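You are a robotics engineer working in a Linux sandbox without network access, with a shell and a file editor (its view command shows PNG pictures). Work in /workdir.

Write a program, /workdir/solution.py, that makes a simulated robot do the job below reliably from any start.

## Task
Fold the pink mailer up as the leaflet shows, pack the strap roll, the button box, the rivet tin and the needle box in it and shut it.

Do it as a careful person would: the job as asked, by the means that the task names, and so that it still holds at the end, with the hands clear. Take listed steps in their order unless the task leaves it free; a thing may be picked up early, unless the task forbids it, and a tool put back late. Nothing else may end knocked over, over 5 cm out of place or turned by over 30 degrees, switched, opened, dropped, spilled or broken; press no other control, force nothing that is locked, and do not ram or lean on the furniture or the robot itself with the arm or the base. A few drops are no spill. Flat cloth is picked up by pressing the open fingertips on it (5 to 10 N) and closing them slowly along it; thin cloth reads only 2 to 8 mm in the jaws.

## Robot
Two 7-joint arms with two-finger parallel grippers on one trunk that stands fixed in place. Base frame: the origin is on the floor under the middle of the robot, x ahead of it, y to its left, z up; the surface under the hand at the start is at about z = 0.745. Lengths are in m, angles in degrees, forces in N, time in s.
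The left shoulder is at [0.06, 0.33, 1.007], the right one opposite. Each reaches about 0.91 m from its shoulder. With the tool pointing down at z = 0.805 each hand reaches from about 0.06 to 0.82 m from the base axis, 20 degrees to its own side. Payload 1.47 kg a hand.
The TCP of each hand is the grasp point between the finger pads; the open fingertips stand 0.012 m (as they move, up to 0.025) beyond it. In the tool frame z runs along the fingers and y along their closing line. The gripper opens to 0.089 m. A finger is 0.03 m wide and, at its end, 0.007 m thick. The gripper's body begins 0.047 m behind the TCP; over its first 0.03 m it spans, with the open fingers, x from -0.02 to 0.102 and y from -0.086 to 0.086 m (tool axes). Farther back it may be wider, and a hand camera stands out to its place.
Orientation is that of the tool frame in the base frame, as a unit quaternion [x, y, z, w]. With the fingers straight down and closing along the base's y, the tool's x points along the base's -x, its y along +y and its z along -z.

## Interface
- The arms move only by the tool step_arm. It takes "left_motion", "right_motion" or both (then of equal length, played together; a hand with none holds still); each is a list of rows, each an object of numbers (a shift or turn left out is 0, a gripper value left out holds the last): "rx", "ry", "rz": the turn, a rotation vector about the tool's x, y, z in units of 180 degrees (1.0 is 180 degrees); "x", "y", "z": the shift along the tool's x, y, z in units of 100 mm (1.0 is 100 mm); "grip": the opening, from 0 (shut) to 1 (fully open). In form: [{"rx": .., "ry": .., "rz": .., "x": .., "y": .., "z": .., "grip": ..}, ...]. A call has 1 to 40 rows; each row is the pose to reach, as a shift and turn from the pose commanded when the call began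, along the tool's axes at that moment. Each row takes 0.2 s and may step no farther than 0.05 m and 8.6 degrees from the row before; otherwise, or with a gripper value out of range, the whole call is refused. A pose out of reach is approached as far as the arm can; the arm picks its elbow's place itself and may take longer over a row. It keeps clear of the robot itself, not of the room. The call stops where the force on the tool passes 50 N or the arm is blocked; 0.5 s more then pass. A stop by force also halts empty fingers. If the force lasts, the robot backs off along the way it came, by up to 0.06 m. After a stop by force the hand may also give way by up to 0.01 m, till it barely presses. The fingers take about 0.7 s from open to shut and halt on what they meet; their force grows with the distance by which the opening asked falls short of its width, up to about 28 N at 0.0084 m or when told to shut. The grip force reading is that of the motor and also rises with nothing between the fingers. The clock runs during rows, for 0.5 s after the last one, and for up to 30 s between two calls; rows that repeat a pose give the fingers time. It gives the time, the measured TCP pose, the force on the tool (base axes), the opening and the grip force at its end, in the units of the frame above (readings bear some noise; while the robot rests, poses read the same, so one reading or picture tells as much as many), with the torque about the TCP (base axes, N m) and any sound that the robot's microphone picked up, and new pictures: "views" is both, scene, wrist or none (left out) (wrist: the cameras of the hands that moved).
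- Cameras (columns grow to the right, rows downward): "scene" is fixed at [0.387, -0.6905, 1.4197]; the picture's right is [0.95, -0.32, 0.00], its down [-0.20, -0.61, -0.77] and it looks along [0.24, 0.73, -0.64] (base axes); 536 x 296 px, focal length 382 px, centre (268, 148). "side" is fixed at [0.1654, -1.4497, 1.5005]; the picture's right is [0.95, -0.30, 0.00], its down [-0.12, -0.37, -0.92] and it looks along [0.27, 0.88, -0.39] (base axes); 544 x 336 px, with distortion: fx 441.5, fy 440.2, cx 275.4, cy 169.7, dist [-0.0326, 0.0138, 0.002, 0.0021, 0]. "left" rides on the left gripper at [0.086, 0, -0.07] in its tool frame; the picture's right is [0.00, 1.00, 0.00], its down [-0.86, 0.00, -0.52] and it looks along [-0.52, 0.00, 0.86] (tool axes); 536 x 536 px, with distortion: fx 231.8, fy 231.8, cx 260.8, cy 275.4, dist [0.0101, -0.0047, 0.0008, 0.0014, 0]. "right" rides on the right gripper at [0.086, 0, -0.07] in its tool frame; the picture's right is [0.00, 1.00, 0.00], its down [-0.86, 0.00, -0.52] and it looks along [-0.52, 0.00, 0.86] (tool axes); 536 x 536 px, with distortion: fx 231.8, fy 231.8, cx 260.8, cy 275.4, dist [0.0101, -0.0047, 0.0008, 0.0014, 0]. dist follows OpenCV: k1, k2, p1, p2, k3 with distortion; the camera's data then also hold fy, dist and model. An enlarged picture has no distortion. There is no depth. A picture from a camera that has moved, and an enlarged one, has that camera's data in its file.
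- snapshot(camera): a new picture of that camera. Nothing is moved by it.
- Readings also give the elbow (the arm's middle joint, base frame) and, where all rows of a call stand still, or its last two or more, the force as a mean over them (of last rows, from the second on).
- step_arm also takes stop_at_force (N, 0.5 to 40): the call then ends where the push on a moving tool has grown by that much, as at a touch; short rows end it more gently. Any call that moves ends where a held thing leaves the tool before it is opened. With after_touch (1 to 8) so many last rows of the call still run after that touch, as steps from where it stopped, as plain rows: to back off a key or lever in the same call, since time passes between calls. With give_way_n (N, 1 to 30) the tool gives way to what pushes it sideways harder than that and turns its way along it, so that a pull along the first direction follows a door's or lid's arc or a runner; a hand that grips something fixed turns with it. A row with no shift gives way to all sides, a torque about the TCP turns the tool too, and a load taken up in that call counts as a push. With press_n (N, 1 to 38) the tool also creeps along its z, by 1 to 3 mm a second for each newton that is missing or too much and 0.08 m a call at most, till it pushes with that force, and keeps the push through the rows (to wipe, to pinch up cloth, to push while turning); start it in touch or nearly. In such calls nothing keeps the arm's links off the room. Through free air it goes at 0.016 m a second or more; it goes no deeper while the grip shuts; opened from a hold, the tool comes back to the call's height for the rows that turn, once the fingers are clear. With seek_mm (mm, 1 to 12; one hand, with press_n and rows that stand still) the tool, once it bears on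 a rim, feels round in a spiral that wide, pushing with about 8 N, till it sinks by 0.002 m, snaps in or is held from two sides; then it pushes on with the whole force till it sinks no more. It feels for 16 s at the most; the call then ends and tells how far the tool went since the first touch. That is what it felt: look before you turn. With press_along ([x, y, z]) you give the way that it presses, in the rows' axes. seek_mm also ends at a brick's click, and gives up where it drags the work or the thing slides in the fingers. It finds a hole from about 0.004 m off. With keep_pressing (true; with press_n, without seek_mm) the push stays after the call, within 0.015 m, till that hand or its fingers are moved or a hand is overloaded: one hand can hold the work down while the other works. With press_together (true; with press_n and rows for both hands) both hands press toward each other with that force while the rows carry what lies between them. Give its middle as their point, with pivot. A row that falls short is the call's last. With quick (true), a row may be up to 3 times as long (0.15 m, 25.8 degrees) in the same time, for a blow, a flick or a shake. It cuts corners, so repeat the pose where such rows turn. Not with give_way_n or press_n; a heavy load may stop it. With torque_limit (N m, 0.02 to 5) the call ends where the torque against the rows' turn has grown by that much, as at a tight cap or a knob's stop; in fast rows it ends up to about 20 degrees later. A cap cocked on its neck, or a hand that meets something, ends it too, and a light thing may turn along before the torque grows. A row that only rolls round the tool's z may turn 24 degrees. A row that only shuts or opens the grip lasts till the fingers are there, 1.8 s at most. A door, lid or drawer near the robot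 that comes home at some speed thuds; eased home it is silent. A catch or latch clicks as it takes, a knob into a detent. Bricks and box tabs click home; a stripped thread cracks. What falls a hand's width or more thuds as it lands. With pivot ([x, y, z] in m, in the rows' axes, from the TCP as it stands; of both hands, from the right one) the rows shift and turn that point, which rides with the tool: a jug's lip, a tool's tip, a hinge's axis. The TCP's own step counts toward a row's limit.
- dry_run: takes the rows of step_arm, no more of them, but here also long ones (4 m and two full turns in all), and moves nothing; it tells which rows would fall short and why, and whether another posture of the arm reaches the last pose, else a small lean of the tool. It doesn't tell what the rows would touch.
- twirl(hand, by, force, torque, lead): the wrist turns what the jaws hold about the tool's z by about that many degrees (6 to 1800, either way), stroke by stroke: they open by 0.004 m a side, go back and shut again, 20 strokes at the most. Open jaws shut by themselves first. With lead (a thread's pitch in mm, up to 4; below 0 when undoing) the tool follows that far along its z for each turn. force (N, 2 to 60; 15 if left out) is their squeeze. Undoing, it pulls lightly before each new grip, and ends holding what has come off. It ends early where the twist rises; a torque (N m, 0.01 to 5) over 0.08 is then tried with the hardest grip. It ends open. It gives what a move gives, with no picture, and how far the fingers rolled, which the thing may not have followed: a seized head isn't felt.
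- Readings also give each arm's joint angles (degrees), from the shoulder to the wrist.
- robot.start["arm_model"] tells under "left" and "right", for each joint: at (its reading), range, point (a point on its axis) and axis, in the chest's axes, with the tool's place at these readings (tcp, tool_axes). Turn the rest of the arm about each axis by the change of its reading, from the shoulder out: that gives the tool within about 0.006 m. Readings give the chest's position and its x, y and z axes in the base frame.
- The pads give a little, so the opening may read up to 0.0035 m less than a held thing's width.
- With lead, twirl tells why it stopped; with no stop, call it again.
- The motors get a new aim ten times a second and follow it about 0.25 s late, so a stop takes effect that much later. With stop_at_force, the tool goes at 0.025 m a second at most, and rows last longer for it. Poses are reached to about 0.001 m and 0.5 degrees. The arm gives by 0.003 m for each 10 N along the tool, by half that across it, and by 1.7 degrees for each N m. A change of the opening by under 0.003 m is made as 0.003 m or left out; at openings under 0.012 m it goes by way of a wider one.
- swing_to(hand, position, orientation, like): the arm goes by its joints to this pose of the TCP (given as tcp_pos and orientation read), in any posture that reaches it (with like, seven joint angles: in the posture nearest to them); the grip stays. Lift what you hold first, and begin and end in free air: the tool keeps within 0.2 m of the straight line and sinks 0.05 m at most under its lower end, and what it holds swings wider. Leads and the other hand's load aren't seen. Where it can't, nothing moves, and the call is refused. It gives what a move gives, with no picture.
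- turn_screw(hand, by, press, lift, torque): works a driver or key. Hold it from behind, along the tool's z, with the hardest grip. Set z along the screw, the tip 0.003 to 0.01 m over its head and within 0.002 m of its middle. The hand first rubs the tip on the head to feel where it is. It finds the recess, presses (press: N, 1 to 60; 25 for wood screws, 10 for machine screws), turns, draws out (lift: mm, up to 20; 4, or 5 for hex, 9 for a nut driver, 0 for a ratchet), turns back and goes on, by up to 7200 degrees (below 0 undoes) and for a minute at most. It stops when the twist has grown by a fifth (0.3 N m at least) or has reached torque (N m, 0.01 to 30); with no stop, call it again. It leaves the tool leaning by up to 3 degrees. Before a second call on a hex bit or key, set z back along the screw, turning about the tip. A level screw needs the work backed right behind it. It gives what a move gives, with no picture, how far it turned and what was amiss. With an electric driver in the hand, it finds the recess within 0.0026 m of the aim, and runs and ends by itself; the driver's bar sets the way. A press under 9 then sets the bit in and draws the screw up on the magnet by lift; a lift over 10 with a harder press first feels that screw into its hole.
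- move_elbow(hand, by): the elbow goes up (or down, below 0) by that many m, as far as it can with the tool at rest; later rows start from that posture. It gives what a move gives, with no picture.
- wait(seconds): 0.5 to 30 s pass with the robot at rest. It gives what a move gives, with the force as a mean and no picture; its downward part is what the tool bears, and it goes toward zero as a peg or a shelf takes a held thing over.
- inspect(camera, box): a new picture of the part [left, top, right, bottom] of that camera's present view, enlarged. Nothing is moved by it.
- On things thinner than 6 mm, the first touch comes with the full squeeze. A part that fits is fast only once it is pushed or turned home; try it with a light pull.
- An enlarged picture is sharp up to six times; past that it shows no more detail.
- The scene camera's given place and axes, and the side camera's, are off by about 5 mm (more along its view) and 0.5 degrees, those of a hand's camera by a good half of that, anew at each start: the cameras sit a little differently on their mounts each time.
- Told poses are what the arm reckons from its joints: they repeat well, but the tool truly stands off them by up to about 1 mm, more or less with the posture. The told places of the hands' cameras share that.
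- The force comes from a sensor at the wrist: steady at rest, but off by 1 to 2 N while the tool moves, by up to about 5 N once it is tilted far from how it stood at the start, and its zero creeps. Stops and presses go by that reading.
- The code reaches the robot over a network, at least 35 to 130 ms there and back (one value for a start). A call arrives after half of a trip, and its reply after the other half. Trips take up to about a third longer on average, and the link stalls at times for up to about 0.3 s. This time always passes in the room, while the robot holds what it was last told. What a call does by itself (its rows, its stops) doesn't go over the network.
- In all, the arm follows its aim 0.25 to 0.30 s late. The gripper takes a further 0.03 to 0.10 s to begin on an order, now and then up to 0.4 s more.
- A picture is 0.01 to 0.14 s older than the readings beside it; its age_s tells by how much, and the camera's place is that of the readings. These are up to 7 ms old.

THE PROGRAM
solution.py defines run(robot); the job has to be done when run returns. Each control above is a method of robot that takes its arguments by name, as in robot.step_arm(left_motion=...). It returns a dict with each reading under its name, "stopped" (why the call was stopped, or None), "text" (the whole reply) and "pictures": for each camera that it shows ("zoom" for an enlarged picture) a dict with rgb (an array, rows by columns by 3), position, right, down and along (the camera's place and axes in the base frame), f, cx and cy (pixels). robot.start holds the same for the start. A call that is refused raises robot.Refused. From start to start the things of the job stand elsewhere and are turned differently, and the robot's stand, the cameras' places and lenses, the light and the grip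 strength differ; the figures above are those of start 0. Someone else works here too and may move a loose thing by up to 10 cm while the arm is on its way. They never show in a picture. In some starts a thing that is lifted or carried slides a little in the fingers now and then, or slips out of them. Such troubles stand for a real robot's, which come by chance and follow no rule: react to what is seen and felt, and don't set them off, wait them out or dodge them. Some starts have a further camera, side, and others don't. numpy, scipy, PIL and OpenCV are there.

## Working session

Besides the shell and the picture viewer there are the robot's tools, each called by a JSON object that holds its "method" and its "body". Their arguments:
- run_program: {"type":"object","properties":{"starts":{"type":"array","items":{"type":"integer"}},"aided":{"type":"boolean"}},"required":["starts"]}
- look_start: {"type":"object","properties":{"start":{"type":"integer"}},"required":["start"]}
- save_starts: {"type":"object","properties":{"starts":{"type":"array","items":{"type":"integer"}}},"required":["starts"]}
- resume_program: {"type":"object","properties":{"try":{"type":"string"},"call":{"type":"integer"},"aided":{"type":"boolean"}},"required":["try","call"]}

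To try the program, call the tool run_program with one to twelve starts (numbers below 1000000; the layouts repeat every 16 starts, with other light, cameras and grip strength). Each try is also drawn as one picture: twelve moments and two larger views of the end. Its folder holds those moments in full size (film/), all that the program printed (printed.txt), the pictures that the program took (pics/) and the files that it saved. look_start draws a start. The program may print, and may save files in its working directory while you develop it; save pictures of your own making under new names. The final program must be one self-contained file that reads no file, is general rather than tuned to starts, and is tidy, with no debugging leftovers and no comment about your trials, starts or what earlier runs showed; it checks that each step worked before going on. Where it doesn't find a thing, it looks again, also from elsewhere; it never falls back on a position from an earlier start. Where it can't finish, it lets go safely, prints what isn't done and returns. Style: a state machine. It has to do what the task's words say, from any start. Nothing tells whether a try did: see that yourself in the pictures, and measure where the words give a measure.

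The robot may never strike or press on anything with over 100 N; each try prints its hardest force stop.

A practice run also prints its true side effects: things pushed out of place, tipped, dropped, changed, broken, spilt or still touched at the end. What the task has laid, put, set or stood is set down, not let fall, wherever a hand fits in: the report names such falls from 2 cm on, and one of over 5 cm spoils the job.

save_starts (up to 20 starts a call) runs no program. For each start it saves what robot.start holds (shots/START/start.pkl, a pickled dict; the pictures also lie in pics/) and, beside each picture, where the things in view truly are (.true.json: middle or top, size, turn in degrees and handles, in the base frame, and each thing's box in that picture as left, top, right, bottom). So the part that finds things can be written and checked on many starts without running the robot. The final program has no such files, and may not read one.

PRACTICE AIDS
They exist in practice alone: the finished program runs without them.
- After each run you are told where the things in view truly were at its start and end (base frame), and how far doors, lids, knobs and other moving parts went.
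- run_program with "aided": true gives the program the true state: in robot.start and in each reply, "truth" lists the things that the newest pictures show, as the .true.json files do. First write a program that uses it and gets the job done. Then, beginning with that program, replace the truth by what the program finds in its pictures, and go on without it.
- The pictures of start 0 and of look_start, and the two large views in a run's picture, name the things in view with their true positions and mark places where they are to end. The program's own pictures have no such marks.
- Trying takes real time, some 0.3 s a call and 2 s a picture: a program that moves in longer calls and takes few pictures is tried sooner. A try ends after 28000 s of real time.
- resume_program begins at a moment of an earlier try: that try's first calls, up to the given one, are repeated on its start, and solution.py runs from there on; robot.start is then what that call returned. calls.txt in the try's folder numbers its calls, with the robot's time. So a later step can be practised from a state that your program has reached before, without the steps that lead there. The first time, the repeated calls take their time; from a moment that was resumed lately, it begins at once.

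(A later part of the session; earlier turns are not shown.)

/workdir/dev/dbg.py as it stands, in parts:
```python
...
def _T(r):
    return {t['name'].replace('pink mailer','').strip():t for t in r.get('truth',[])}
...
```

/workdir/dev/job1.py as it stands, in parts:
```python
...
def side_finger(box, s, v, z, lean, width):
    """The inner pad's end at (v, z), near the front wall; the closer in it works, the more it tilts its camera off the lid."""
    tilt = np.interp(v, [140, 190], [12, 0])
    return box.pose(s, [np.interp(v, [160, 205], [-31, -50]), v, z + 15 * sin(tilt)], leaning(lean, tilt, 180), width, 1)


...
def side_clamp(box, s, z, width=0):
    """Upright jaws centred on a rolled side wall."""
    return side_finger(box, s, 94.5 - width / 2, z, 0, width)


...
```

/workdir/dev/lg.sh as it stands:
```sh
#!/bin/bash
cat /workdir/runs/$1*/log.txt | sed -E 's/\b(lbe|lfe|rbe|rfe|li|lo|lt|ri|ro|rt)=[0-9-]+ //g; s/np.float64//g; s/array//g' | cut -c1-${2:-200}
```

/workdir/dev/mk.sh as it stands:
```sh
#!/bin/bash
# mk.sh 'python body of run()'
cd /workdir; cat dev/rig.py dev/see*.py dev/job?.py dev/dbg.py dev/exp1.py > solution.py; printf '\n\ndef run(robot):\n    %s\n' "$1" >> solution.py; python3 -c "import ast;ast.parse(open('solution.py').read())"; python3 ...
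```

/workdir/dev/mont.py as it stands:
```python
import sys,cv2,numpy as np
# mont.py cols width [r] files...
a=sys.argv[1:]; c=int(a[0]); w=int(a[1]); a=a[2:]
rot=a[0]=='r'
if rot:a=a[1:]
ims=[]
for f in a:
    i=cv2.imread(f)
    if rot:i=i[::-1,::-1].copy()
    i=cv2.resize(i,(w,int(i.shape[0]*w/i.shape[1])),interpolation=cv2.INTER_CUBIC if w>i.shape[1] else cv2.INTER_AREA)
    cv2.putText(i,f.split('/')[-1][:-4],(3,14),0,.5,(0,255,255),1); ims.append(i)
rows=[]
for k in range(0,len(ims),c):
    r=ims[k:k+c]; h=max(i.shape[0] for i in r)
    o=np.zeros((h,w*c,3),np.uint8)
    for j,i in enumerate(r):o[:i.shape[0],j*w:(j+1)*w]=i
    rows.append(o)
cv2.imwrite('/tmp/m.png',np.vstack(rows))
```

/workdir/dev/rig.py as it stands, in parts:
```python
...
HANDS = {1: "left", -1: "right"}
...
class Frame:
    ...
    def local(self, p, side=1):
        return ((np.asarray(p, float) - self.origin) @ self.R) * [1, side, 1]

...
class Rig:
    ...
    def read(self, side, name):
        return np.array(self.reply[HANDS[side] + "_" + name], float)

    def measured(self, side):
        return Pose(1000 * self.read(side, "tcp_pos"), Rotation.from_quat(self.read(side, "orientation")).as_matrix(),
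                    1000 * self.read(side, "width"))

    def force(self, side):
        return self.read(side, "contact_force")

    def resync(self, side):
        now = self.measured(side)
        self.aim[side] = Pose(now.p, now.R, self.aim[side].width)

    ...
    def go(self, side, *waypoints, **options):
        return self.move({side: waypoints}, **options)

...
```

```bash
cd /workdir; cat dev/t10.py | head -30; cat dev/base.py | head -40; ls runs/061_start1/pics | sed -n 1,200p | grep png | tr '\n' ' '; cat runs/061_start1/pics/001_left.json | head -c 700; grep -n snapshot runs/061_start1/calls.txt | head -3
```

```text
import sys,glob,json,re,os; os.environ['OMP_NUM_THREADS']='1'
import numpy as np,cv2
from PIL import Image
src=''.join(open('/workdir/dev/'+f).read() for f in('rig.py','see.py','see2.py')); exec(src)
CAM=np.array([[0,1,0],[-.8558,0,-.5173],[-.5173,0,.8558]]).T
def tool_of(j,w):
    A=np.column_stack([j['right'],j['down'],j['along']]); R=Rotation.from_matrix(A@CAM.T).as_matrix(); return Pose(1000*np.array(j['position'])-R@[86,0,-70],R,w)
def load(run):
    fs=sorted(glob.glob(f'/workdir/runs/{run}/pics/*_left.json')+glob.glob(f'/workdir/runs/{run}/pics/*_right.json'))
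    fs=[f for f in fs if not os.path.basename(f).startswith('000')][-6:]
    P=[]
    for i,f in enumerate(fs):
        j=json.load(open(f)); j['rgb']=np.array(Image.open(f[:-5]+'.png').convert('RGB')); P.append((f.split('_')[-1][:-5],j,tool_of(j,88.8 if i<2 else 40)))
    V=[]
    for i,(h,j,t) in enumerate(P):
        o=P[i^1][2]; V.append(View(h,j,t,None if i<2 else V[i%2].table,arm_balls(o,o.p+[-300,0,300])))
    l=[l for l in open(f'/workdir/runs/{run}/log.txt') if 'SEEN' in l][3]; a=l.split(); t=l.split('|')[2].split()
    return V,dict(x=float(a[2]),y=float(a[3]),yaw=float(a[4][1:])),np.array([float(t[0]),float(t[1])])
import numpy as np, cv2, json, pickle
from scipy.spatial.transform import Rotation as Rot, Slerp

def Rz(a): return Rot.from_euler('z',a,degrees=True).as_matrix()
def Ry(a): return Rot.from_euler('y',a,degrees=True).as_matrix()
def Rx(a): return Rot.from_euler('x',a,degrees=True).as_matrix()
DOWN=np.diag([-1.,1.,-1.])
class Arms:
    def __init__(s,robot):
        s.r=robot; s.last=robot.start
        s.p={h:np.array(robot.start[h+'_tcp_pos'],float) for h in('left','right')}
        s.R={h:Rot.from_quat(robot.start[h+'_orientation']).as_matrix() for h in('left','right')}
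    def rows(s,h,poses):
        out=[]
        for p,R,g in poses:
            d=s.R[h].T@(p-s.p[h])*10; v=Rot.from_matrix(s.R[h].T@R).as_rotvec()/np.pi
            r=dict(x=d[0],y=d[1],z=d[2],rx=v[0],ry=v[1],rz=v[2])
            if g is not None:r['grip']=g
            out.append({k:float(x) for k,x in r.items()})
        return out
    def line(s,h,p,R,g=None,step=.04):
        p=np.array(p,float)
        a=np.degrees(Rot.from_matrix(s.R[h].T@R).magnitude())
        n=int(max(1,np.ceil(np.linalg.norm(p-s.p[h])/step),np.ceil(a/8)))
        sl=Slerp([0,1],Rot.from_matrix([s.R[h],R]))
        return [(s.p[h]+(p-s.p[h])*t,sl(t).as_matrix(),g) for t in np.arange(1,n+1)/n]
    def go(s,h,p,R,g=None,step=.04,**k):
        ps=s.line(h,p,R,g,step)
        for i in range(0,len(ps),40):
            c=ps[i:i+40]
            s.last=s.r.step_arm(**{h+'_motion':s.rows(h,c)},**k)
            s.p[h],s.R[h]=c[-1][:2]
            if s.last['stopped'] or 'out of reach' in s.last['text']:
                if 'as was asked' not in (s.last['stopped'] or ''): print('SHORT',s.last['stopped'],[l for l in s.last['text'].split('\n') if 'reach' in l])
                s.p[h]=np.array(s.last[h+'_tcp_pos']);s.R[h]=Rot.from_quat(s.last[h+'_orientation']).as_matrix()
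                break
        return s.last
def T(r):
    return {t['name'].replace('pink mailer','').strip():t for t in r.get('truth',[])}
def ang(r,tag=''):
000_left.png 000_right.png 000_scene.png 000_side.png 001_left.png 002_right.png 006_left.png 007_right.png 010_left.png 011_right.png 013_left.png 014_right.png 017_left.png 034_left.png 037_left.png 038_right.png 039_scene.png 051_left.png 052_right.png 057_left.png 073_right.png 076_right.png 078_right.png 086_right.png 090_right.png 116_left.png 117_right.png 121_right.png 125_right.png 138_right.png 139_left.png 143_left.png 147_left.png 161_left.png 162_right.png 164_left.png 170_left.png 171_right.png 174_right.png 179_right.png 184_right.png 185_left.png 189_right.png 205_right.png 206_left.png 209_left.png 213_left.png 227_left.png 228_right.png 232_left.png 235_left.png 243_right.png 255_right.png 257_right.png 263_left.png 280_left.png 282_left.png 289_right.png 300_right.png 302_right.png 308_left.png 319_right.png 321_left.png 322_right.png 324_right.png 328_right.png 335_right.png 336_left.png 337_left.png 338_right.png 339_scene.png 350_left.png 351_right.png 355_right.png 359_right.png 368_right.png 369_left.png 373_left.png 378_left.png 386_left.png 387_right.png 391_right.png 392_left.png 400_right.png 401_left.png 413_left.png 414_right.png {"position": [0.3283, 0.2058, 1.1411], "right": [-0.0004, 1.0, 0.0005], "down": [0.8556, 0.0, 0.5177], "along": [0.5177, 0.0008, -0.8556], "f": 231.8, "cx": 260.8, "cy": 275.4, "fy": 231.8, "dist": [0.0101, -0.0047, 0.0008, 0.0014, 0], "model": "radial", "age_s": 0.031}1:1 0.1 s snapshot
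2:2 0.1 s snapshot
6:6 4.9 s snapshot
```

```bash
cd /workdir/runs/061_start1; grep SEEN log.txt | awk '{print NR,$1}' | awk '$2>260 && $2<420' | tr '\n' ';'; ls fit2[0-9]* fit3[0-4]* | tr '\n' ' '
```

```text
25 262;26 266;27 296;28 302;29 306;30 332;31 351;32 381;33 415;fit20_left.jpg fit20_right.jpg fit21_left.jpg fit22_left.jpg fit22_right.jpg fit23_right.jpg fit24_right.jpg fit25_left.jpg fit25_right.jpg fit26_right.jpg fit27_left.jpg fit27_right.jpg fit28_left.jpg fit29_left.jpg fit30_left.jpg fit30_right.jpg fit31_right.jpg fit32_left.jpg fit33_right.jpg fit34_left.jpg 
```

```bash
cd /workdir/runs/061_start1; python3 ../../dev/mont.py 3 500 fit26_right.jpg fit27_left.jpg fit27_right.jpg fit28_left.jpg fit31_right.jpg fit32_left.jpg
```

```text
(no output)
```

View /tmp/m.png

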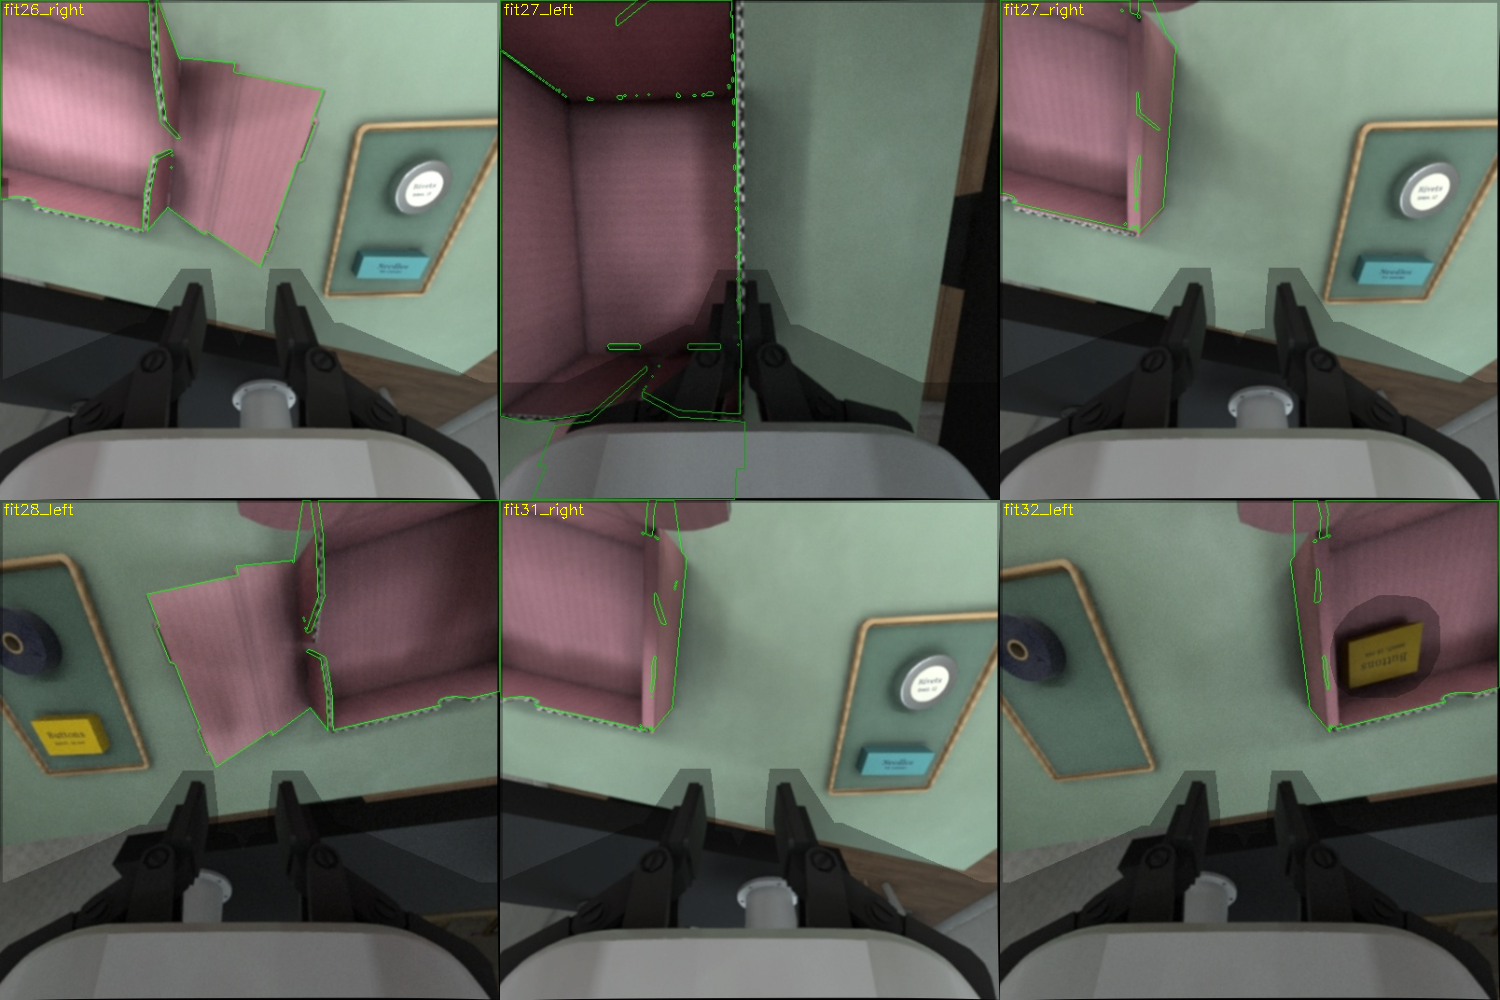

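```bash
cd /workdir; for s in 2 12; do echo == $s; dev/lg.sh 061_start$s 190 | awk '/== tuck/{p=1} p' | sed -E 's/\| L.*R [-0-9. ]+//' | cut -c1-150 | head -18; done; echo == 16;  dev/lg.sh 061_start16 190 | awk '/== tuck/{p=1} p' | sed -E 's/\| L.*R [-0-9. ]+//'| cut -c1-150 | head -12
```

```text
== 2
== tuck 567.9
572 SEEN 492.7 35.4 y6.2 b=47 f=85 mis 0.23 | f=89 lw=96 rw=98 | 487 34 746 y6 t0 
596 doubt [('lid', 32, 87), ('tuck', 48, -8)] 1590 1586 | lw=96 rw=98 | 495 35 746 y6 t0 
596 SEEN 494.0 34.7 y6.1 b=47 f=93 l=32 t=48 mis 0.08 | lw=96 rw=98 | 495 35 746 y6 t0 
== shut 596.4
614 pressed lid | b=91 f=89 lw=96 l=91 rw=97 t=89 | 479 32 746 y6 t0 
632 doubt [('lid', 79, 96), ('tuck', 115, 72)] 5801 7275 | lw=96 rw=97 | 479 33 746 y6 t0 
632 SEEN 473.6 31.5 y6.1 b=68 f=95 l=79 t=115 mis 0.22 | lw=96 rw=97 | 479 33 746 y6 t0 
632 TROUBLE the lid does not stay shut | lw=96 rw=97 | 479 33 746 y6 t0 
== recover 631.8
649 doubt [('front', 90, 90), ('back', 84, 84), ('lid', 88, 88), ('tuck', 119, 71)] 421 403 | lw=96 rw=97 | 479 33 746 y6 t0 
649 SEEN 479.1 32.1 y6.1 b=84 f=90 l=88 t=119 mis 0.02 | lw=96 rw=97 | 479 33 746 y6 t0 
== shut 648.7
658 pressed lid | b=91 f=89 lw=96 l=91 rw=97 t=89 | 474 32 746 y6 t0 
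677 doubt [('lid', 90, 90), ('tuck', 90, 59)] 383 387 | lw=96 rw=97 | 474 32 746 y6 t0 
677 SEEN 474.7 31.8 y6.4 b=91 f=90 l=90 t=90 mis 0.02 | lw=96 rw=97 | 474 32 746 y6 t0 
== survey 0.0
12 SEEN 587.2 14.5 y-2.0  mis 0.07 |  | 588 14 746 y-2 t0 
== 12
== tuck 485.1
490 SEEN 498.1 87.0 y-0.4 b=23 f=80 mis 0.22 | f=89 lw=95 rw=95 | 490 87 746 y-2 t0 
514 doubt [('lid', 32, 95), ('tuck', 48, 0)] 1562 1675 | lw=95 rw=95 | 501 85 746 y0 t0 
514 SEEN 500.1 85.1 y-0.7 b=11 f=92 l=32 t=48 mis 0.07 | lw=95 rw=95 | 501 85 746 y0 t0 
== shut 513.8
531 pressed lid | b=91 f=89 lw=95 l=91 rw=95 t=89 | 489 85 746 y0 t0 
548 doubt [('lid', 81, 83), ('tuck', 98, 0)] 7191 7221 | lw=95 rw=95 | 488 85 746 y0 t0 
548 SEEN 486.7 85.7 y-0.3 b=12 f=91 l=81 t=98 mis 0.24 | lw=95 rw=95 | 488 85 746 y0 t0 
548 TROUBLE the lid does not stay shut | lw=95 rw=95 | 488 85 746 y0 t0 
== recover 548.5
567 doubt [('front', 90, 91), ('back', 15, 89), ('lid', 87, 13), ('tuck', 107, 0)] 2358 563 | lw=95 rw=95 | 488 85 746 y0 t0 
567 SEEN 486.3 86.2 y-1.3 b=89 f=91 l=13 t=0 mis 0.03 | lw=95 rw=95 | 488 85 746 y0 t0 
== shut 567.4
588 pressed lid | b=91 f=89 lw=95 l=91 rw=95 t=88 | 480 86 746 y-1 t0 
608 doubt [('lid', 91, 91), ('tuck', 93, 67)] 331 324 | lw=95 rw=95 | 480 86 746 y-1 t0 
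608 SEEN 479.2 86.1 y-2.2 b=90 f=91 l=91 t=93 mis 0.01 | lw=95 rw=95 | 480 86 746 y-1 t0 
== 16
== tuck 540.1
546 SEEN 485.5 68.4 y-6.1 b=89 f=90 mis 0.04 | f=89 lw=95 rw=96 | 486 69 746 y-6 t0 
570 doubt [('lid', 35, 13), ('tuck', 56, 0)] 1970 1204 | lw=95 rw=95 | 488 67 746 y-6 t0 
570 SEEN 486.4 66.0 y-6.2 b=89 f=93 l=13 t=0 mis 0.07 | lw=95 rw=95 | 488 67 746 y-6 t0 
570 TROUBLE the tuck flap is not creased | lw=95 rw=95 | 488 67 746 y-6 t0 
== recover 569.7
585 doubt [('front', 92, 92), ('back', 89, 89), ('lid', 14, 13), ('tuck', 0, 0)] 1295 1290 | lw=95 rw=95 | 488 67 746 y-6 t0 
585 SEEN 486.7 65.8 y-6.3 b=89 f=92 l=14 t=0 mis 0.07 | lw=95 rw=95 | 488 67 746 y-6 t0 
== tuck 584.8
588 SEEN 486.8 65.7 y-6.2 b=89 f=93 l=14 t=0 mis 0.07 | lw=95 rw=95 | 488 67 746 y-6 t0 
596 TROUBLE the tuck flap is not between the pads | lw=95 l=30 rw=95 t=46 | 488 67 746 y-6 t0 
== recover 595.9
```

```bash
cd /workdir; python3 dev/seat.py 061; awk '/== flaps/{p=1} p' runs/061_start31/log.txt | cut -c1-200 | sed -E 's/\b(lbe|lfe|li|lt)=[0-9-]+ //g' | sed -n 6,32p
```

```text
061_1 r out+3.5 x-2:  R 72/82 S9.2 110/70 D 110/71(-6.4,28.6) P 92/89 CLICK
061_1 l out+1.9 x+0:  R 48/100 S22.4 71/92 S9.6 109/72 D 108/72(7.2,26.5) P 86/94 CLICK P /93
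061_12 l out+0.4 x-0:  R 58/93 S20.4 80/86 S9.2 108/72 D 108/72(5.5,27.6) P 88/92 CLICK
061_12 r out+0.7 x-2:  R 51/99 S23.2 66/96 S9.6 108/72 D 108/72(-4.4,22.0) P 89/92 CLICK P / P /
061_16 l out-0.1 x-2:  R 54/99 S22.1 75/90 S9.2 108/72 D 104/77(3.6,25.7) P 86/94 CLICK
061_16 r out+2.9 x-1:  R 53/98 S20.7 79/87 S9.2 109/71 D 108/72(-7.1,24.2) P 86/94 CLICK
061_2 r out+1.4 x-3:  R 58/93 S9.6 106/74 D 102/79(-6.1,27.3) P 88/91 CLICK
061_2 l out+1.0 x+0:  R 50/99 S23.1 67/95 S9.6 108/72 D 106/74(6.3,25.0) P 86/94 CLICK P /92 P /92
061_22 r out+1.6 x-1:  R 62/89 S20.2 82/84 S9.4 109/71 D 107/73(-3.6,28.1) P 91/90 CLICK
061_22 l out+0.5 x-1:  R 52/99 S21.2 77/88 S9.4 109/71 D 100/80(5.6,19.6) CLICK P 88/92 P /91
061_26 r out+2.0 x+0:  R 55/95 S21.6 75/89 S9.6 109/71 D 100/80(-4.6,19.2) CLICK P 88/93
061_26 l out+1.6 x-0:  R 50/99 S23.7 66/96 S9.2 109/71 D 100/80(6.4,22.6) CLICK P 87/93 P /92
061_29 r out+0.9 x-2:  R 62/89 S20.9 81/85 S9.1 109/71 D 107/74(-3.4,24.8) P 90/90 CLICK
061_29 l out+0.9 x-1:  R 49/99 S23.2 65/96 S9.5 110/71 D 100/80(5.0,20.7) CLICK P 88/91 P /91
061_30 l out+0.8 x-1:  R 69/82 S9.4 110/70 D 108/72(4.1,23.6) P 90/90 CLICK
061_30 r out+0.2 x-2:  R 49/99 S22.3 71/92 S9.7 109/71 D 102/78(-5.8,22.0) P 86/94 CLICK P /92
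061_31 r out-0.4 x-0:  R 79/72 S9.3 111/69 D 111/69(-6.6,23.9) P 77/46
061_31 r out+1.7 x-2:  R 110/5 S63.2 109/9
061_8 r out+1.0 x+1:  R 50/98 S23.6 66/96 S9.1 108/72 D 107/73(-5.4,25.8) P 87/93 CLICK
061_8 l out-0.2 x-2:  R 49/99 S23.2 67/95 S9.1 109/71 D 108/72(5.5,22.2) P 90/90 CLICK P /90
212 SEEN 490.7 3.1 y3.8 b=71 f=86 lo=45 rbe=86 rfe=92 mis 0.00 | b=70 f=87 lo=43 rbe=82 rfe=90 | 492 3 747 y4 t0 | L 0.1 -0.4 0.1 R -0.4 -1.5 11.8 
220 SEEN 490.9 3.7 y4.9 b=73 f=77 lo=45 rbe=83 rfe=92 mis 0.00 | f=77 lo=43 rfe=90 | 492 4 746 y5 t0 | L -0.5 -0.4 -0.4 R 0.1 -0.1 -0.1 
225 SEEN 489.8 3.7 y4.8 b=73 f=87 lo=45 rbe=83 rfe=92 mis 0.00 | b=71 f=88 lo=43 rfe=90 | 491 4 747 y5 t0 | L -0.5 -1.3 1.5 R 0.0 0.0 0.0 
228 hoisted | f=61 lo=43 rfe=90 Z ri=28 | 484 2 774 y5 t27 | L -0.1 -0.6 -0.8 R 0.1 0.0 0.1 
229 scooped | f=61 lo=43 rfe=90 ro=2 Z ri=32 | 484 3 774 y5 t27 | L -0.3 -0.7 -0.4 R 0.3 -0.3 -0.3 
238 doubt [('right outer', 45, 45)] 695 716 | b=72 f=88 lo=43 rfe=90 ro=43 | 491 3 747 y5 t0 | L -0.7 -0.6 0.2 R 0.5 0.4 0.1 
238 SEEN 490.4 2.8 y4.8 b=75 f=89 lo=45 rbe=84 rfe=90 ro=45 mis 0.00 | b=72 f=88 lo=43 rfe=90 ro=43 | 491 3 747 y5 t0 | L -0.7 -0.6 0.2 R 0.5 0.4 0.1 
== sides 238.2
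242 SEEN 490.5 3.4 y4.7 b=73 f=87 lo=45 rbe=83 rfe=91 ro=44 mis 0.00 | b=72 f=88 lo=43 rfe=90 ro=43 | 491 3 747 y5 t0 | L -0.5 -0.8 0.0 R 0.4 0.3 0.1 
249 righted | b=87 f=88 lo=43 rfe=90 Z b=32 ri=68 | 492 3 747 y5 t0 | L -0.4 -0.4 0.0 R 0.1 0.0 -0.6 
259 rolled | f=88 lo=42 rbe=90 rfe=90 ri=79 ro=90 rt=72 | 492 3 747 y5 t0 | L 0.0 -0.9 -0.9 R 0.5 -0.1 2.0 
261 squeezed w 9.3 | f=88 lo=42 rbe=90 rfe=90 ri=111 ro=90 rt=69 | 492 4 747 y5 t0 | L -0.7 1.0 -0.4 R 0.7 -0.7 3.2 
263 dragged | f=88 lo=42 rbe=90 rfe=90 ri=111 ro=90 rt=69 | 492 4 747 y5 t0 | L 0.3 0.9 -0.6 R -7.6 -6.6 23.9 
270 pressed | f=88 lo=42 rbe=92 rfe=89 ri=77 ro=38 rt=46 | 492 3 747 y5 t0 | L 1.4 -1.4 -1.0 R -11.1 0.8 27.0 stopped in row 11 (right hand): the held thing left the tool; the commanded 
270 TROUBLE the tabs of a side wall do not click in | f=88 lo=42 rbe=92 rfe=89 ri=77 ro=38 rt=46 | 492 3 747 y5 t0 | L 1.4 -1.4 -1.0 R -11.1 0.8 27.0 
== recover 270.1
286 doubt [('front', 76, 75), ('back', 84, 85), ('left front ear', 90, 90), ('left back ear', 87, 88), ('right front ear', 96, 17), ('right back ear', 89, 37), ('left outer', 43, 43), ('right outer', 
286 SEEN 492.5 1.5 y4.8 b=85 f=75 lo=43 rbe=37 rfe=17 ri=54 ro=36 rt=64 mis 0.00 | lo=42 rfe=89 ri=62 ro=40 rt=38 | 492 2 746 y5 t0 | L 0.2 0.0 0.3 R 0.0 0.0 0.0 
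== sides 286.2
293 SEEN 492.5 2.0 y4.7 b=85 f=75 lo=43 rbe=32 rfe=17 ri=60 ro=37 rt=56 mis 0.00 | f=77 lo=42 rfe=89 ri=62 rt=38 | 492 2 746 y5 t0 | L -0.1 -0.3 0.0 R 0.5 0.1 -0.1 
298 SEEN 488.2 -1.7 y4.9 b=82 f=89 lo=43 rbe=37 rfe=23 ri=65 ro=42 rt=37 mis 0.01 | b=82 f=88 lo=42 ri=62 rt=38 | 490 0 747 y4 t0 | L -0.3 -1.6 4.5 R 0.3 0.3 0.2 
306 righted | b=87 f=88 lo=42 ri=62 Z b=32 ri=68 | 490 1 747 y4 t0 | L -1.0 0.0 4.3 R 0.2 0.6 -0.1 
314 rolled | f=88 lo=42 rbe=107 rfe=89 ri=110 ro=81 rt=5 | 488 -1 746 y4 t0 | L -3.2 -0.9 4.4 R 2.0 7.7 16.3 
316 squeezed w 63.2 | f=88 lo=42 rbe=98 rfe=89 ri=109 ro=76 rt=9 | 488 -2 746 y4 t0 | L -1.9 -5.0 2.4 R 1.3 11.0 16.7 
316 TROUBLE a side wall can't be squeezed shut | f=88 lo=42 rbe=98 rfe=89 ri=109 ro=76 rt=9 | 488 -2 746 y4 t0 | L -1.9 -5.0 2.4 R 1.3 11.0 16.7 
== recover 316.4
333 doubt [('front', 76, 75), ('back', 85, 81), ('left front ear', 90, 90), ('left back ear', 87, 88), ('right front ear', 34, 21), ('right back ear', 28, 44), ('left outer', 43, 43), ('right outer', 
```

```bash
cd /workdir; awk '$2>255 && $2<272' runs/061_start31/calls.txt | cut -c1-80; cat > dev/exp1.py <<'EOF'


def exp_drag(job):
    rig, s = job.rig, job.worker
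    rig.resync(s); rig.aim[s].width = 32
    rig.reply = job.robot.snapshot(camera="left") and rig.reply
    box = job.box
    def log(tag):
        job.robot.snapshot(camera="right")
        t=_T(job.rig.reply); m=rig.measured(s)
        print(tag,'z%.1f w%.1f g%.0f'%(box.local(m.p+m.R[:,2]*24.8)[2],m.width,rig.read(s,'grasp_force')),(rig.force(s)@box.R).round(1),[ (n[6:9],x['now']) for n,x in t.items() if n.startswith(HANDS[s]) and n[6:9] in('inn','wal','out')],'CLICK'*bool(rig.clicks))
    rig.go(s, *[side_finger(box, s, 99.5 - width, 15, 0, width) for width in (26, 22, 18, 14)], *[side_clamp(box, s, 15)] * 3); log('sq')
    rig.go(s, *[side_clamp(box, s, z, 13) for z in (15,15,15,Z0,Z0)], *[side_clamp(box, s, Z0, W0)] * 4); log('sq2')
    for z in range(Z0-4,2,-3):
        rig.go(s, side_clamp(box, s, z, W0), step=1.5); log(z)
        if rig.clicks or rig.force(s)[2]>41: break
EOF
python3 - <<'EOF'
import subprocess
d=open('/workdir/runs/061_start31/state_sides.txt').read()
open('/tmp/init31.txt','w').write(d)
EOF
dev/mk.sh "globals().update(Z0=28,W0=0); exp_drag(make(robot,$(cat /tmp/init31.txt)))"
```

```text
137 255.1 s step_arm
138 259.0 s step_arm
139 261.0 s step_arm
140 263.2 s step_arm
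141 267.2 s step_arm
142 268.0 s step_arm
143 270.1 s step_arm
144 270.2 s snapshot
145 270.2 s snapshot
146 270.3 s snapshot
147 271.6 s step_arm
```

```bash
cd /workdir; ls; ls dev; wc -l dev/*.py solution.py
```

```text
dev
pics
runs
shots
solution.py
start0
base.py
cam.py
clear.py
dbg.py
errs.py
exp1.py
fake.py
fakehooks.py
fall.sh
ftrace.py
ikwall.py
ikwall2.py
j6.py
job1.py
job2.py
kin.py
lg.sh
mk.sh
mont.py
off.py
old
res.py
rig.py
seat.py
see.py
see2.py
sk1.py
sk2.py
sk3.py
spy.py
spy2.py
t1.py
t10.py
t2.py
t3.py
t4.py
t5.py
t6.py
t7.py
t8.py
t9.py
    54 dev/base.py
    16 dev/cam.py
    62 dev/clear.py
    78 dev/dbg.py
    10 dev/errs.py
    16 dev/exp1.py
   100 dev/fake.py
     1 dev/fakehooks.py
     9 dev/ftrace.py
    28 dev/ikwall.py
    21 dev/ikwall2.py
     8 dev/j6.py
   167 dev/job1.py
   716 dev/job2.py
    41 dev/kin.py
    18 dev/mont.py
    20 dev/off.py
     9 dev/res.py
   208 dev/rig.py
    19 dev/seat.py
   290 dev/see.py
    48 dev/see2.py
    70 dev/sk1.py
    18 dev/sk2.py
    35 dev/sk3.py
    23 dev/spy.py
     8 dev/spy2.py
    26 dev/t1.py
    18 dev/t10.py
    70 dev/t2.py
    32 dev/t3.py
     2 dev/t4.py
    13 dev/t5.py
     8 dev/t6.py
    29 dev/t7.py
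    16 dev/t8.py
    19 dev/t9.py
  1527 solution.py
  3853 total
```

```bash
cd /workdir; cat dev/rig.py
```

```text
import re

import numpy as np
import cv2
from scipy.optimize import least_squares
from scipy.spatial.transform import Rotation

# Lengths are in mm and angles in degrees unless a name says otherwise.
HANDS = {1: "left", -1: "right"}
DOWN = np.diag([-1.0, 1.0, -1.0])       # fingers down, closing along v, camera towards the robot
HALF_TURN = np.diag([-1.0, -1.0, 1.0])
UP = np.array([0.0, 0.0, 1.0])
JAW = 88.8
TABLE = 745.0
CARD = 3.0
ELBOW_UP = [20, 0, 0, 120, 0, 65, -140]  # joint angles of an easy posture over the table


def sin(a):
    return np.sin(np.radians(a))


def cos(a):
    return np.cos(np.radians(a))


def turn(axis, a):
    return Rotation.from_euler(axis, a, degrees=True).as_matrix()


def span(a, b, step):
    """Evenly spaced values after a, up to and including b."""
    return np.linspace(a, b, int(np.ceil(abs(b - a) / step - 1e-6)) + 1)[1:]


def tip_length(width):
    """How far the fingertips stand beyond the TCP at this opening."""
    return np.interp(width / JAW, [0, .1, .2, .35, .5, .62, .75, .88, 1], [24.1, 24.8, 25.1, 24.9, 23.7, 22.1, 19.6, 16.4, 12.3])


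class Pose:
    """TCP place and axes in the base frame, and the opening."""

    def __init__(self, p, R, width):
        self.p, self.R, self.width = np.array(p, float), R, float(width)

    def shifted(self, d, width=None):
        return Pose(self.p + d, self.R, self.width if width is None else width)

    def toward(self, other, t):
        rotvec = Rotation.from_matrix(self.R.T @ other.R).as_rotvec()
        return Pose(self.p + t * (other.p - self.p), self.R @ Rotation.from_rotvec(t * rotvec).as_matrix(),
                    self.width + t * (other.width - self.width))

    def angle_to(self, other):
        return np.degrees(Rotation.from_matrix(self.R.T @ other.R).magnitude())


class Frame:
    """The mailer's floor: u towards the lid, v to the left, z up from the table."""

    def __init__(self, x, y, yaw, z=TABLE):
        self.origin, self.yaw, self.R = np.array([x, y, z], float), yaw, turn("z", yaw)

    def point(self, p, side=1):
        return self.origin + (np.asarray(p, float) * [1, side, 1]) @ self.R.T

    def moved(self, u, v):
        return Frame(*self.point([u, v, 0])[:2], self.yaw, self.origin[2])

    def local(self, p, side=1):
        return ((np.asarray(p, float) - self.origin) @ self.R) * [1, side, 1]

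    def pose(self, side, tip, R, width, pad=0, across=0):
        """Pose that puts a fingertip point at tip; written for the left hand, mirrored for the right.

        pad is +1 or -1 for the end of that finger's pad and 0 for the point between the two."""
        mirror = np.diag([1.0, side, 1.0])
        tcp = np.asarray(tip, float) - R @ [across, pad * width / 2, tip_length(width)]
        return Pose(self.point(tcp, side), self.R @ mirror @ R @ mirror, width)


class Trouble(Exception):
    """A step did not turn out as it should."""


class Rig:
    """Turns lists of poses into step_arm rows and keeps track of what was commanded."""

    def __init__(self, robot):
        self.robot = robot
        self.reply = robot.start
        self.aim = {s: self.measured(s) for s in HANDS}
        self.unsure = {s: False for s in HANDS}
        self.clicks = 0
        self.carrier = None         # the hand that carries an item
        self.shoulder = 1000 * np.add(robot.start["arm_model"]["left"]["point"][0], robot.start["chest position"])

    def read(self, side, name):
        return np.array(self.reply[HANDS[side] + "_" + name], float)

    def measured(self, side):
        return Pose(1000 * self.read(side, "tcp_pos"), Rotation.from_quat(self.read(side, "orientation")).as_matrix(),
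                    1000 * self.read(side, "width"))

    def force(self, side):
        return self.read(side, "contact_force")

    def resync(self, side):
        now = self.measured(side)
        self.aim[side] = Pose(now.p, now.R, self.aim[side].width)

    def dense(self, side, waypoints, step, swing):
        poses, last = [], self.aim[side]
        for goal in waypoints:
            count = max(1, np.linalg.norm(goal.p - last.p) / step, last.angle_to(goal) / swing)
            poses += [last.toward(goal, t) for t in span(0, 1, 1 / np.ceil(count))]
            last = goal
        return poses

    def rows(self, side, poses):
        start, rows = self.aim[side], []
        for pose in poses:
            shift = start.R.T @ (pose.p - start.p) / 100
            rotvec = Rotation.from_matrix(start.R.T @ pose.R).as_rotvec() / np.pi
            values = [*shift, *rotvec, np.clip(pose.width / JAW, 0, 1)]
            rows.append(dict(zip(("x", "y", "z", "rx", "ry", "rz", "grip"), map(float, values))))
        return rows

    def call(self, chunk, options):
        """One step_arm call; tells what kept it from its last row, if anything."""
        self.reply = self.robot.step_arm(**{HANDS[s] + "_motion": self.rows(s, poses) for s, poses in chunk.items()}, **options)
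        self.clicks += self.reply["text"].count("click")
        short = self.reply["stopped"] or " ".join(line for line in self.reply["text"].split("\n") if "out of reach" in line)
        for s, poses in chunk.items():
            self.aim[s] = poses[-1]
            if short or "press_n" in options:
                self.resync(s)
                self.unsure[s] = True
            elif self.unsure[s] and np.linalg.norm(self.force(s)) < 1.5:
                self.resync(s)
                self.unsure[s] = False
        if short and "stop_at_force" not in options and "left the" not in short: print("   SHORT", short[:170], [self.read(s, "joint angles").round() for s in HANDS], [self.force(s) for s in HANDS])  # dbg
        return short

    def raise_elbow(self, side):
        """Raises an elbow that has sagged to either side, since a wall may stand close by."""
        shoulder = self.shoulder * [1, side, 1]
        way = (self.aim[side].p - 260 * self.aim[side].R[:, 2] - shoulder)[:2]
        if abs(np.linalg.det([way / np.linalg.norm(way), (1000 * self.read(side, "elbow") - shoulder)[:2]])) > 35:
            self.reply = self.robot.move_elbow(hand=HANDS[side], by=.3)

    def swing(self, side, pose, like=ELBOW_UP):
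        self.reply = self.robot.swing_to(hand=HANDS[side], position=(pose.p / 1000).tolist(),
                                         orientation=Rotation.from_matrix(pose.R).as_quat().tolist(), like=like)
        self.resync(side)

    def unwind(self, side):
        """In free air, undoes the twist that a shoulder gathers while its upper arm stands upright."""
        self.raise_elbow(side)
        joints = self.read(side, "joint angles").tolist()
        if abs(joints[2]) > 45:
            self.swing(side, self.aim[side], [joints[0] + joints[2], 0, 0, *joints[3:]])

    def plan(self, paths, step, swing):
        todo = {s: self.dense(s, way, step, swing) for s, way in paths.items()}
        length = max(map(len, todo.values()))
        return {s: poses + poses[-1:] * (length - len(poses)) for s, poses in todo.items()}, length

    def move(self, paths, step=45, swing=8.3, slack=6, **options):
        """Plays {side: waypoints}. With stop_at_force it tells whether something was touched."""
        if swing > 8.6:
            options["quick"] = True
        for _ in range(12):
            todo, length = self.plan(paths, step, swing)
            done = 40
            short = self.call({s: poses[:done] for s, poses in todo.items()}, options)
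            if "as much as was asked" in short:
                return True
            if "passed its limit" in short or "blocked" in short:
                raise Trouble("a hand ran into something")
            if "left the tool" in short:
                if self.carrier in paths:
                    raise Trouble("the item slipped out of the jaws")
                done = int(re.search(r"row (\d+)", short).group(1)) - 1
            if done >= length:
                if short and any(np.linalg.norm(self.aim[s].p - poses[-1].p) > slack or self.aim[s].angle_to(poses[-1]) > 1.5 * slack
                                 for s, poses in todo.items()):
                    raise Trouble("a pose is out of reach")
                return False
            paths = {s: poses[done:] for s, poses in todo.items()}
        raise Trouble("a move kept being stopped")

    def go(self, side, *waypoints, **options):
        return self.move({side: waypoints}, **options)

    def travel(self, paths):
        """A brisk move through free air, with the elbows up."""
        for s in paths:
            self.raise_elbow(s)
        self.move(paths, step=60, swing=18, slack=25)

    def press(self, side, direction, newtons, waypoints, **options):
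        along = [float(x) for x in self.aim[side].R.T @ direction]
        self.go(side, *waypoints, press_n=newtons, press_along=along, slack=np.inf, **options)

    def wait(self, seconds):
        self.reply = self.robot.wait(seconds=seconds)
```

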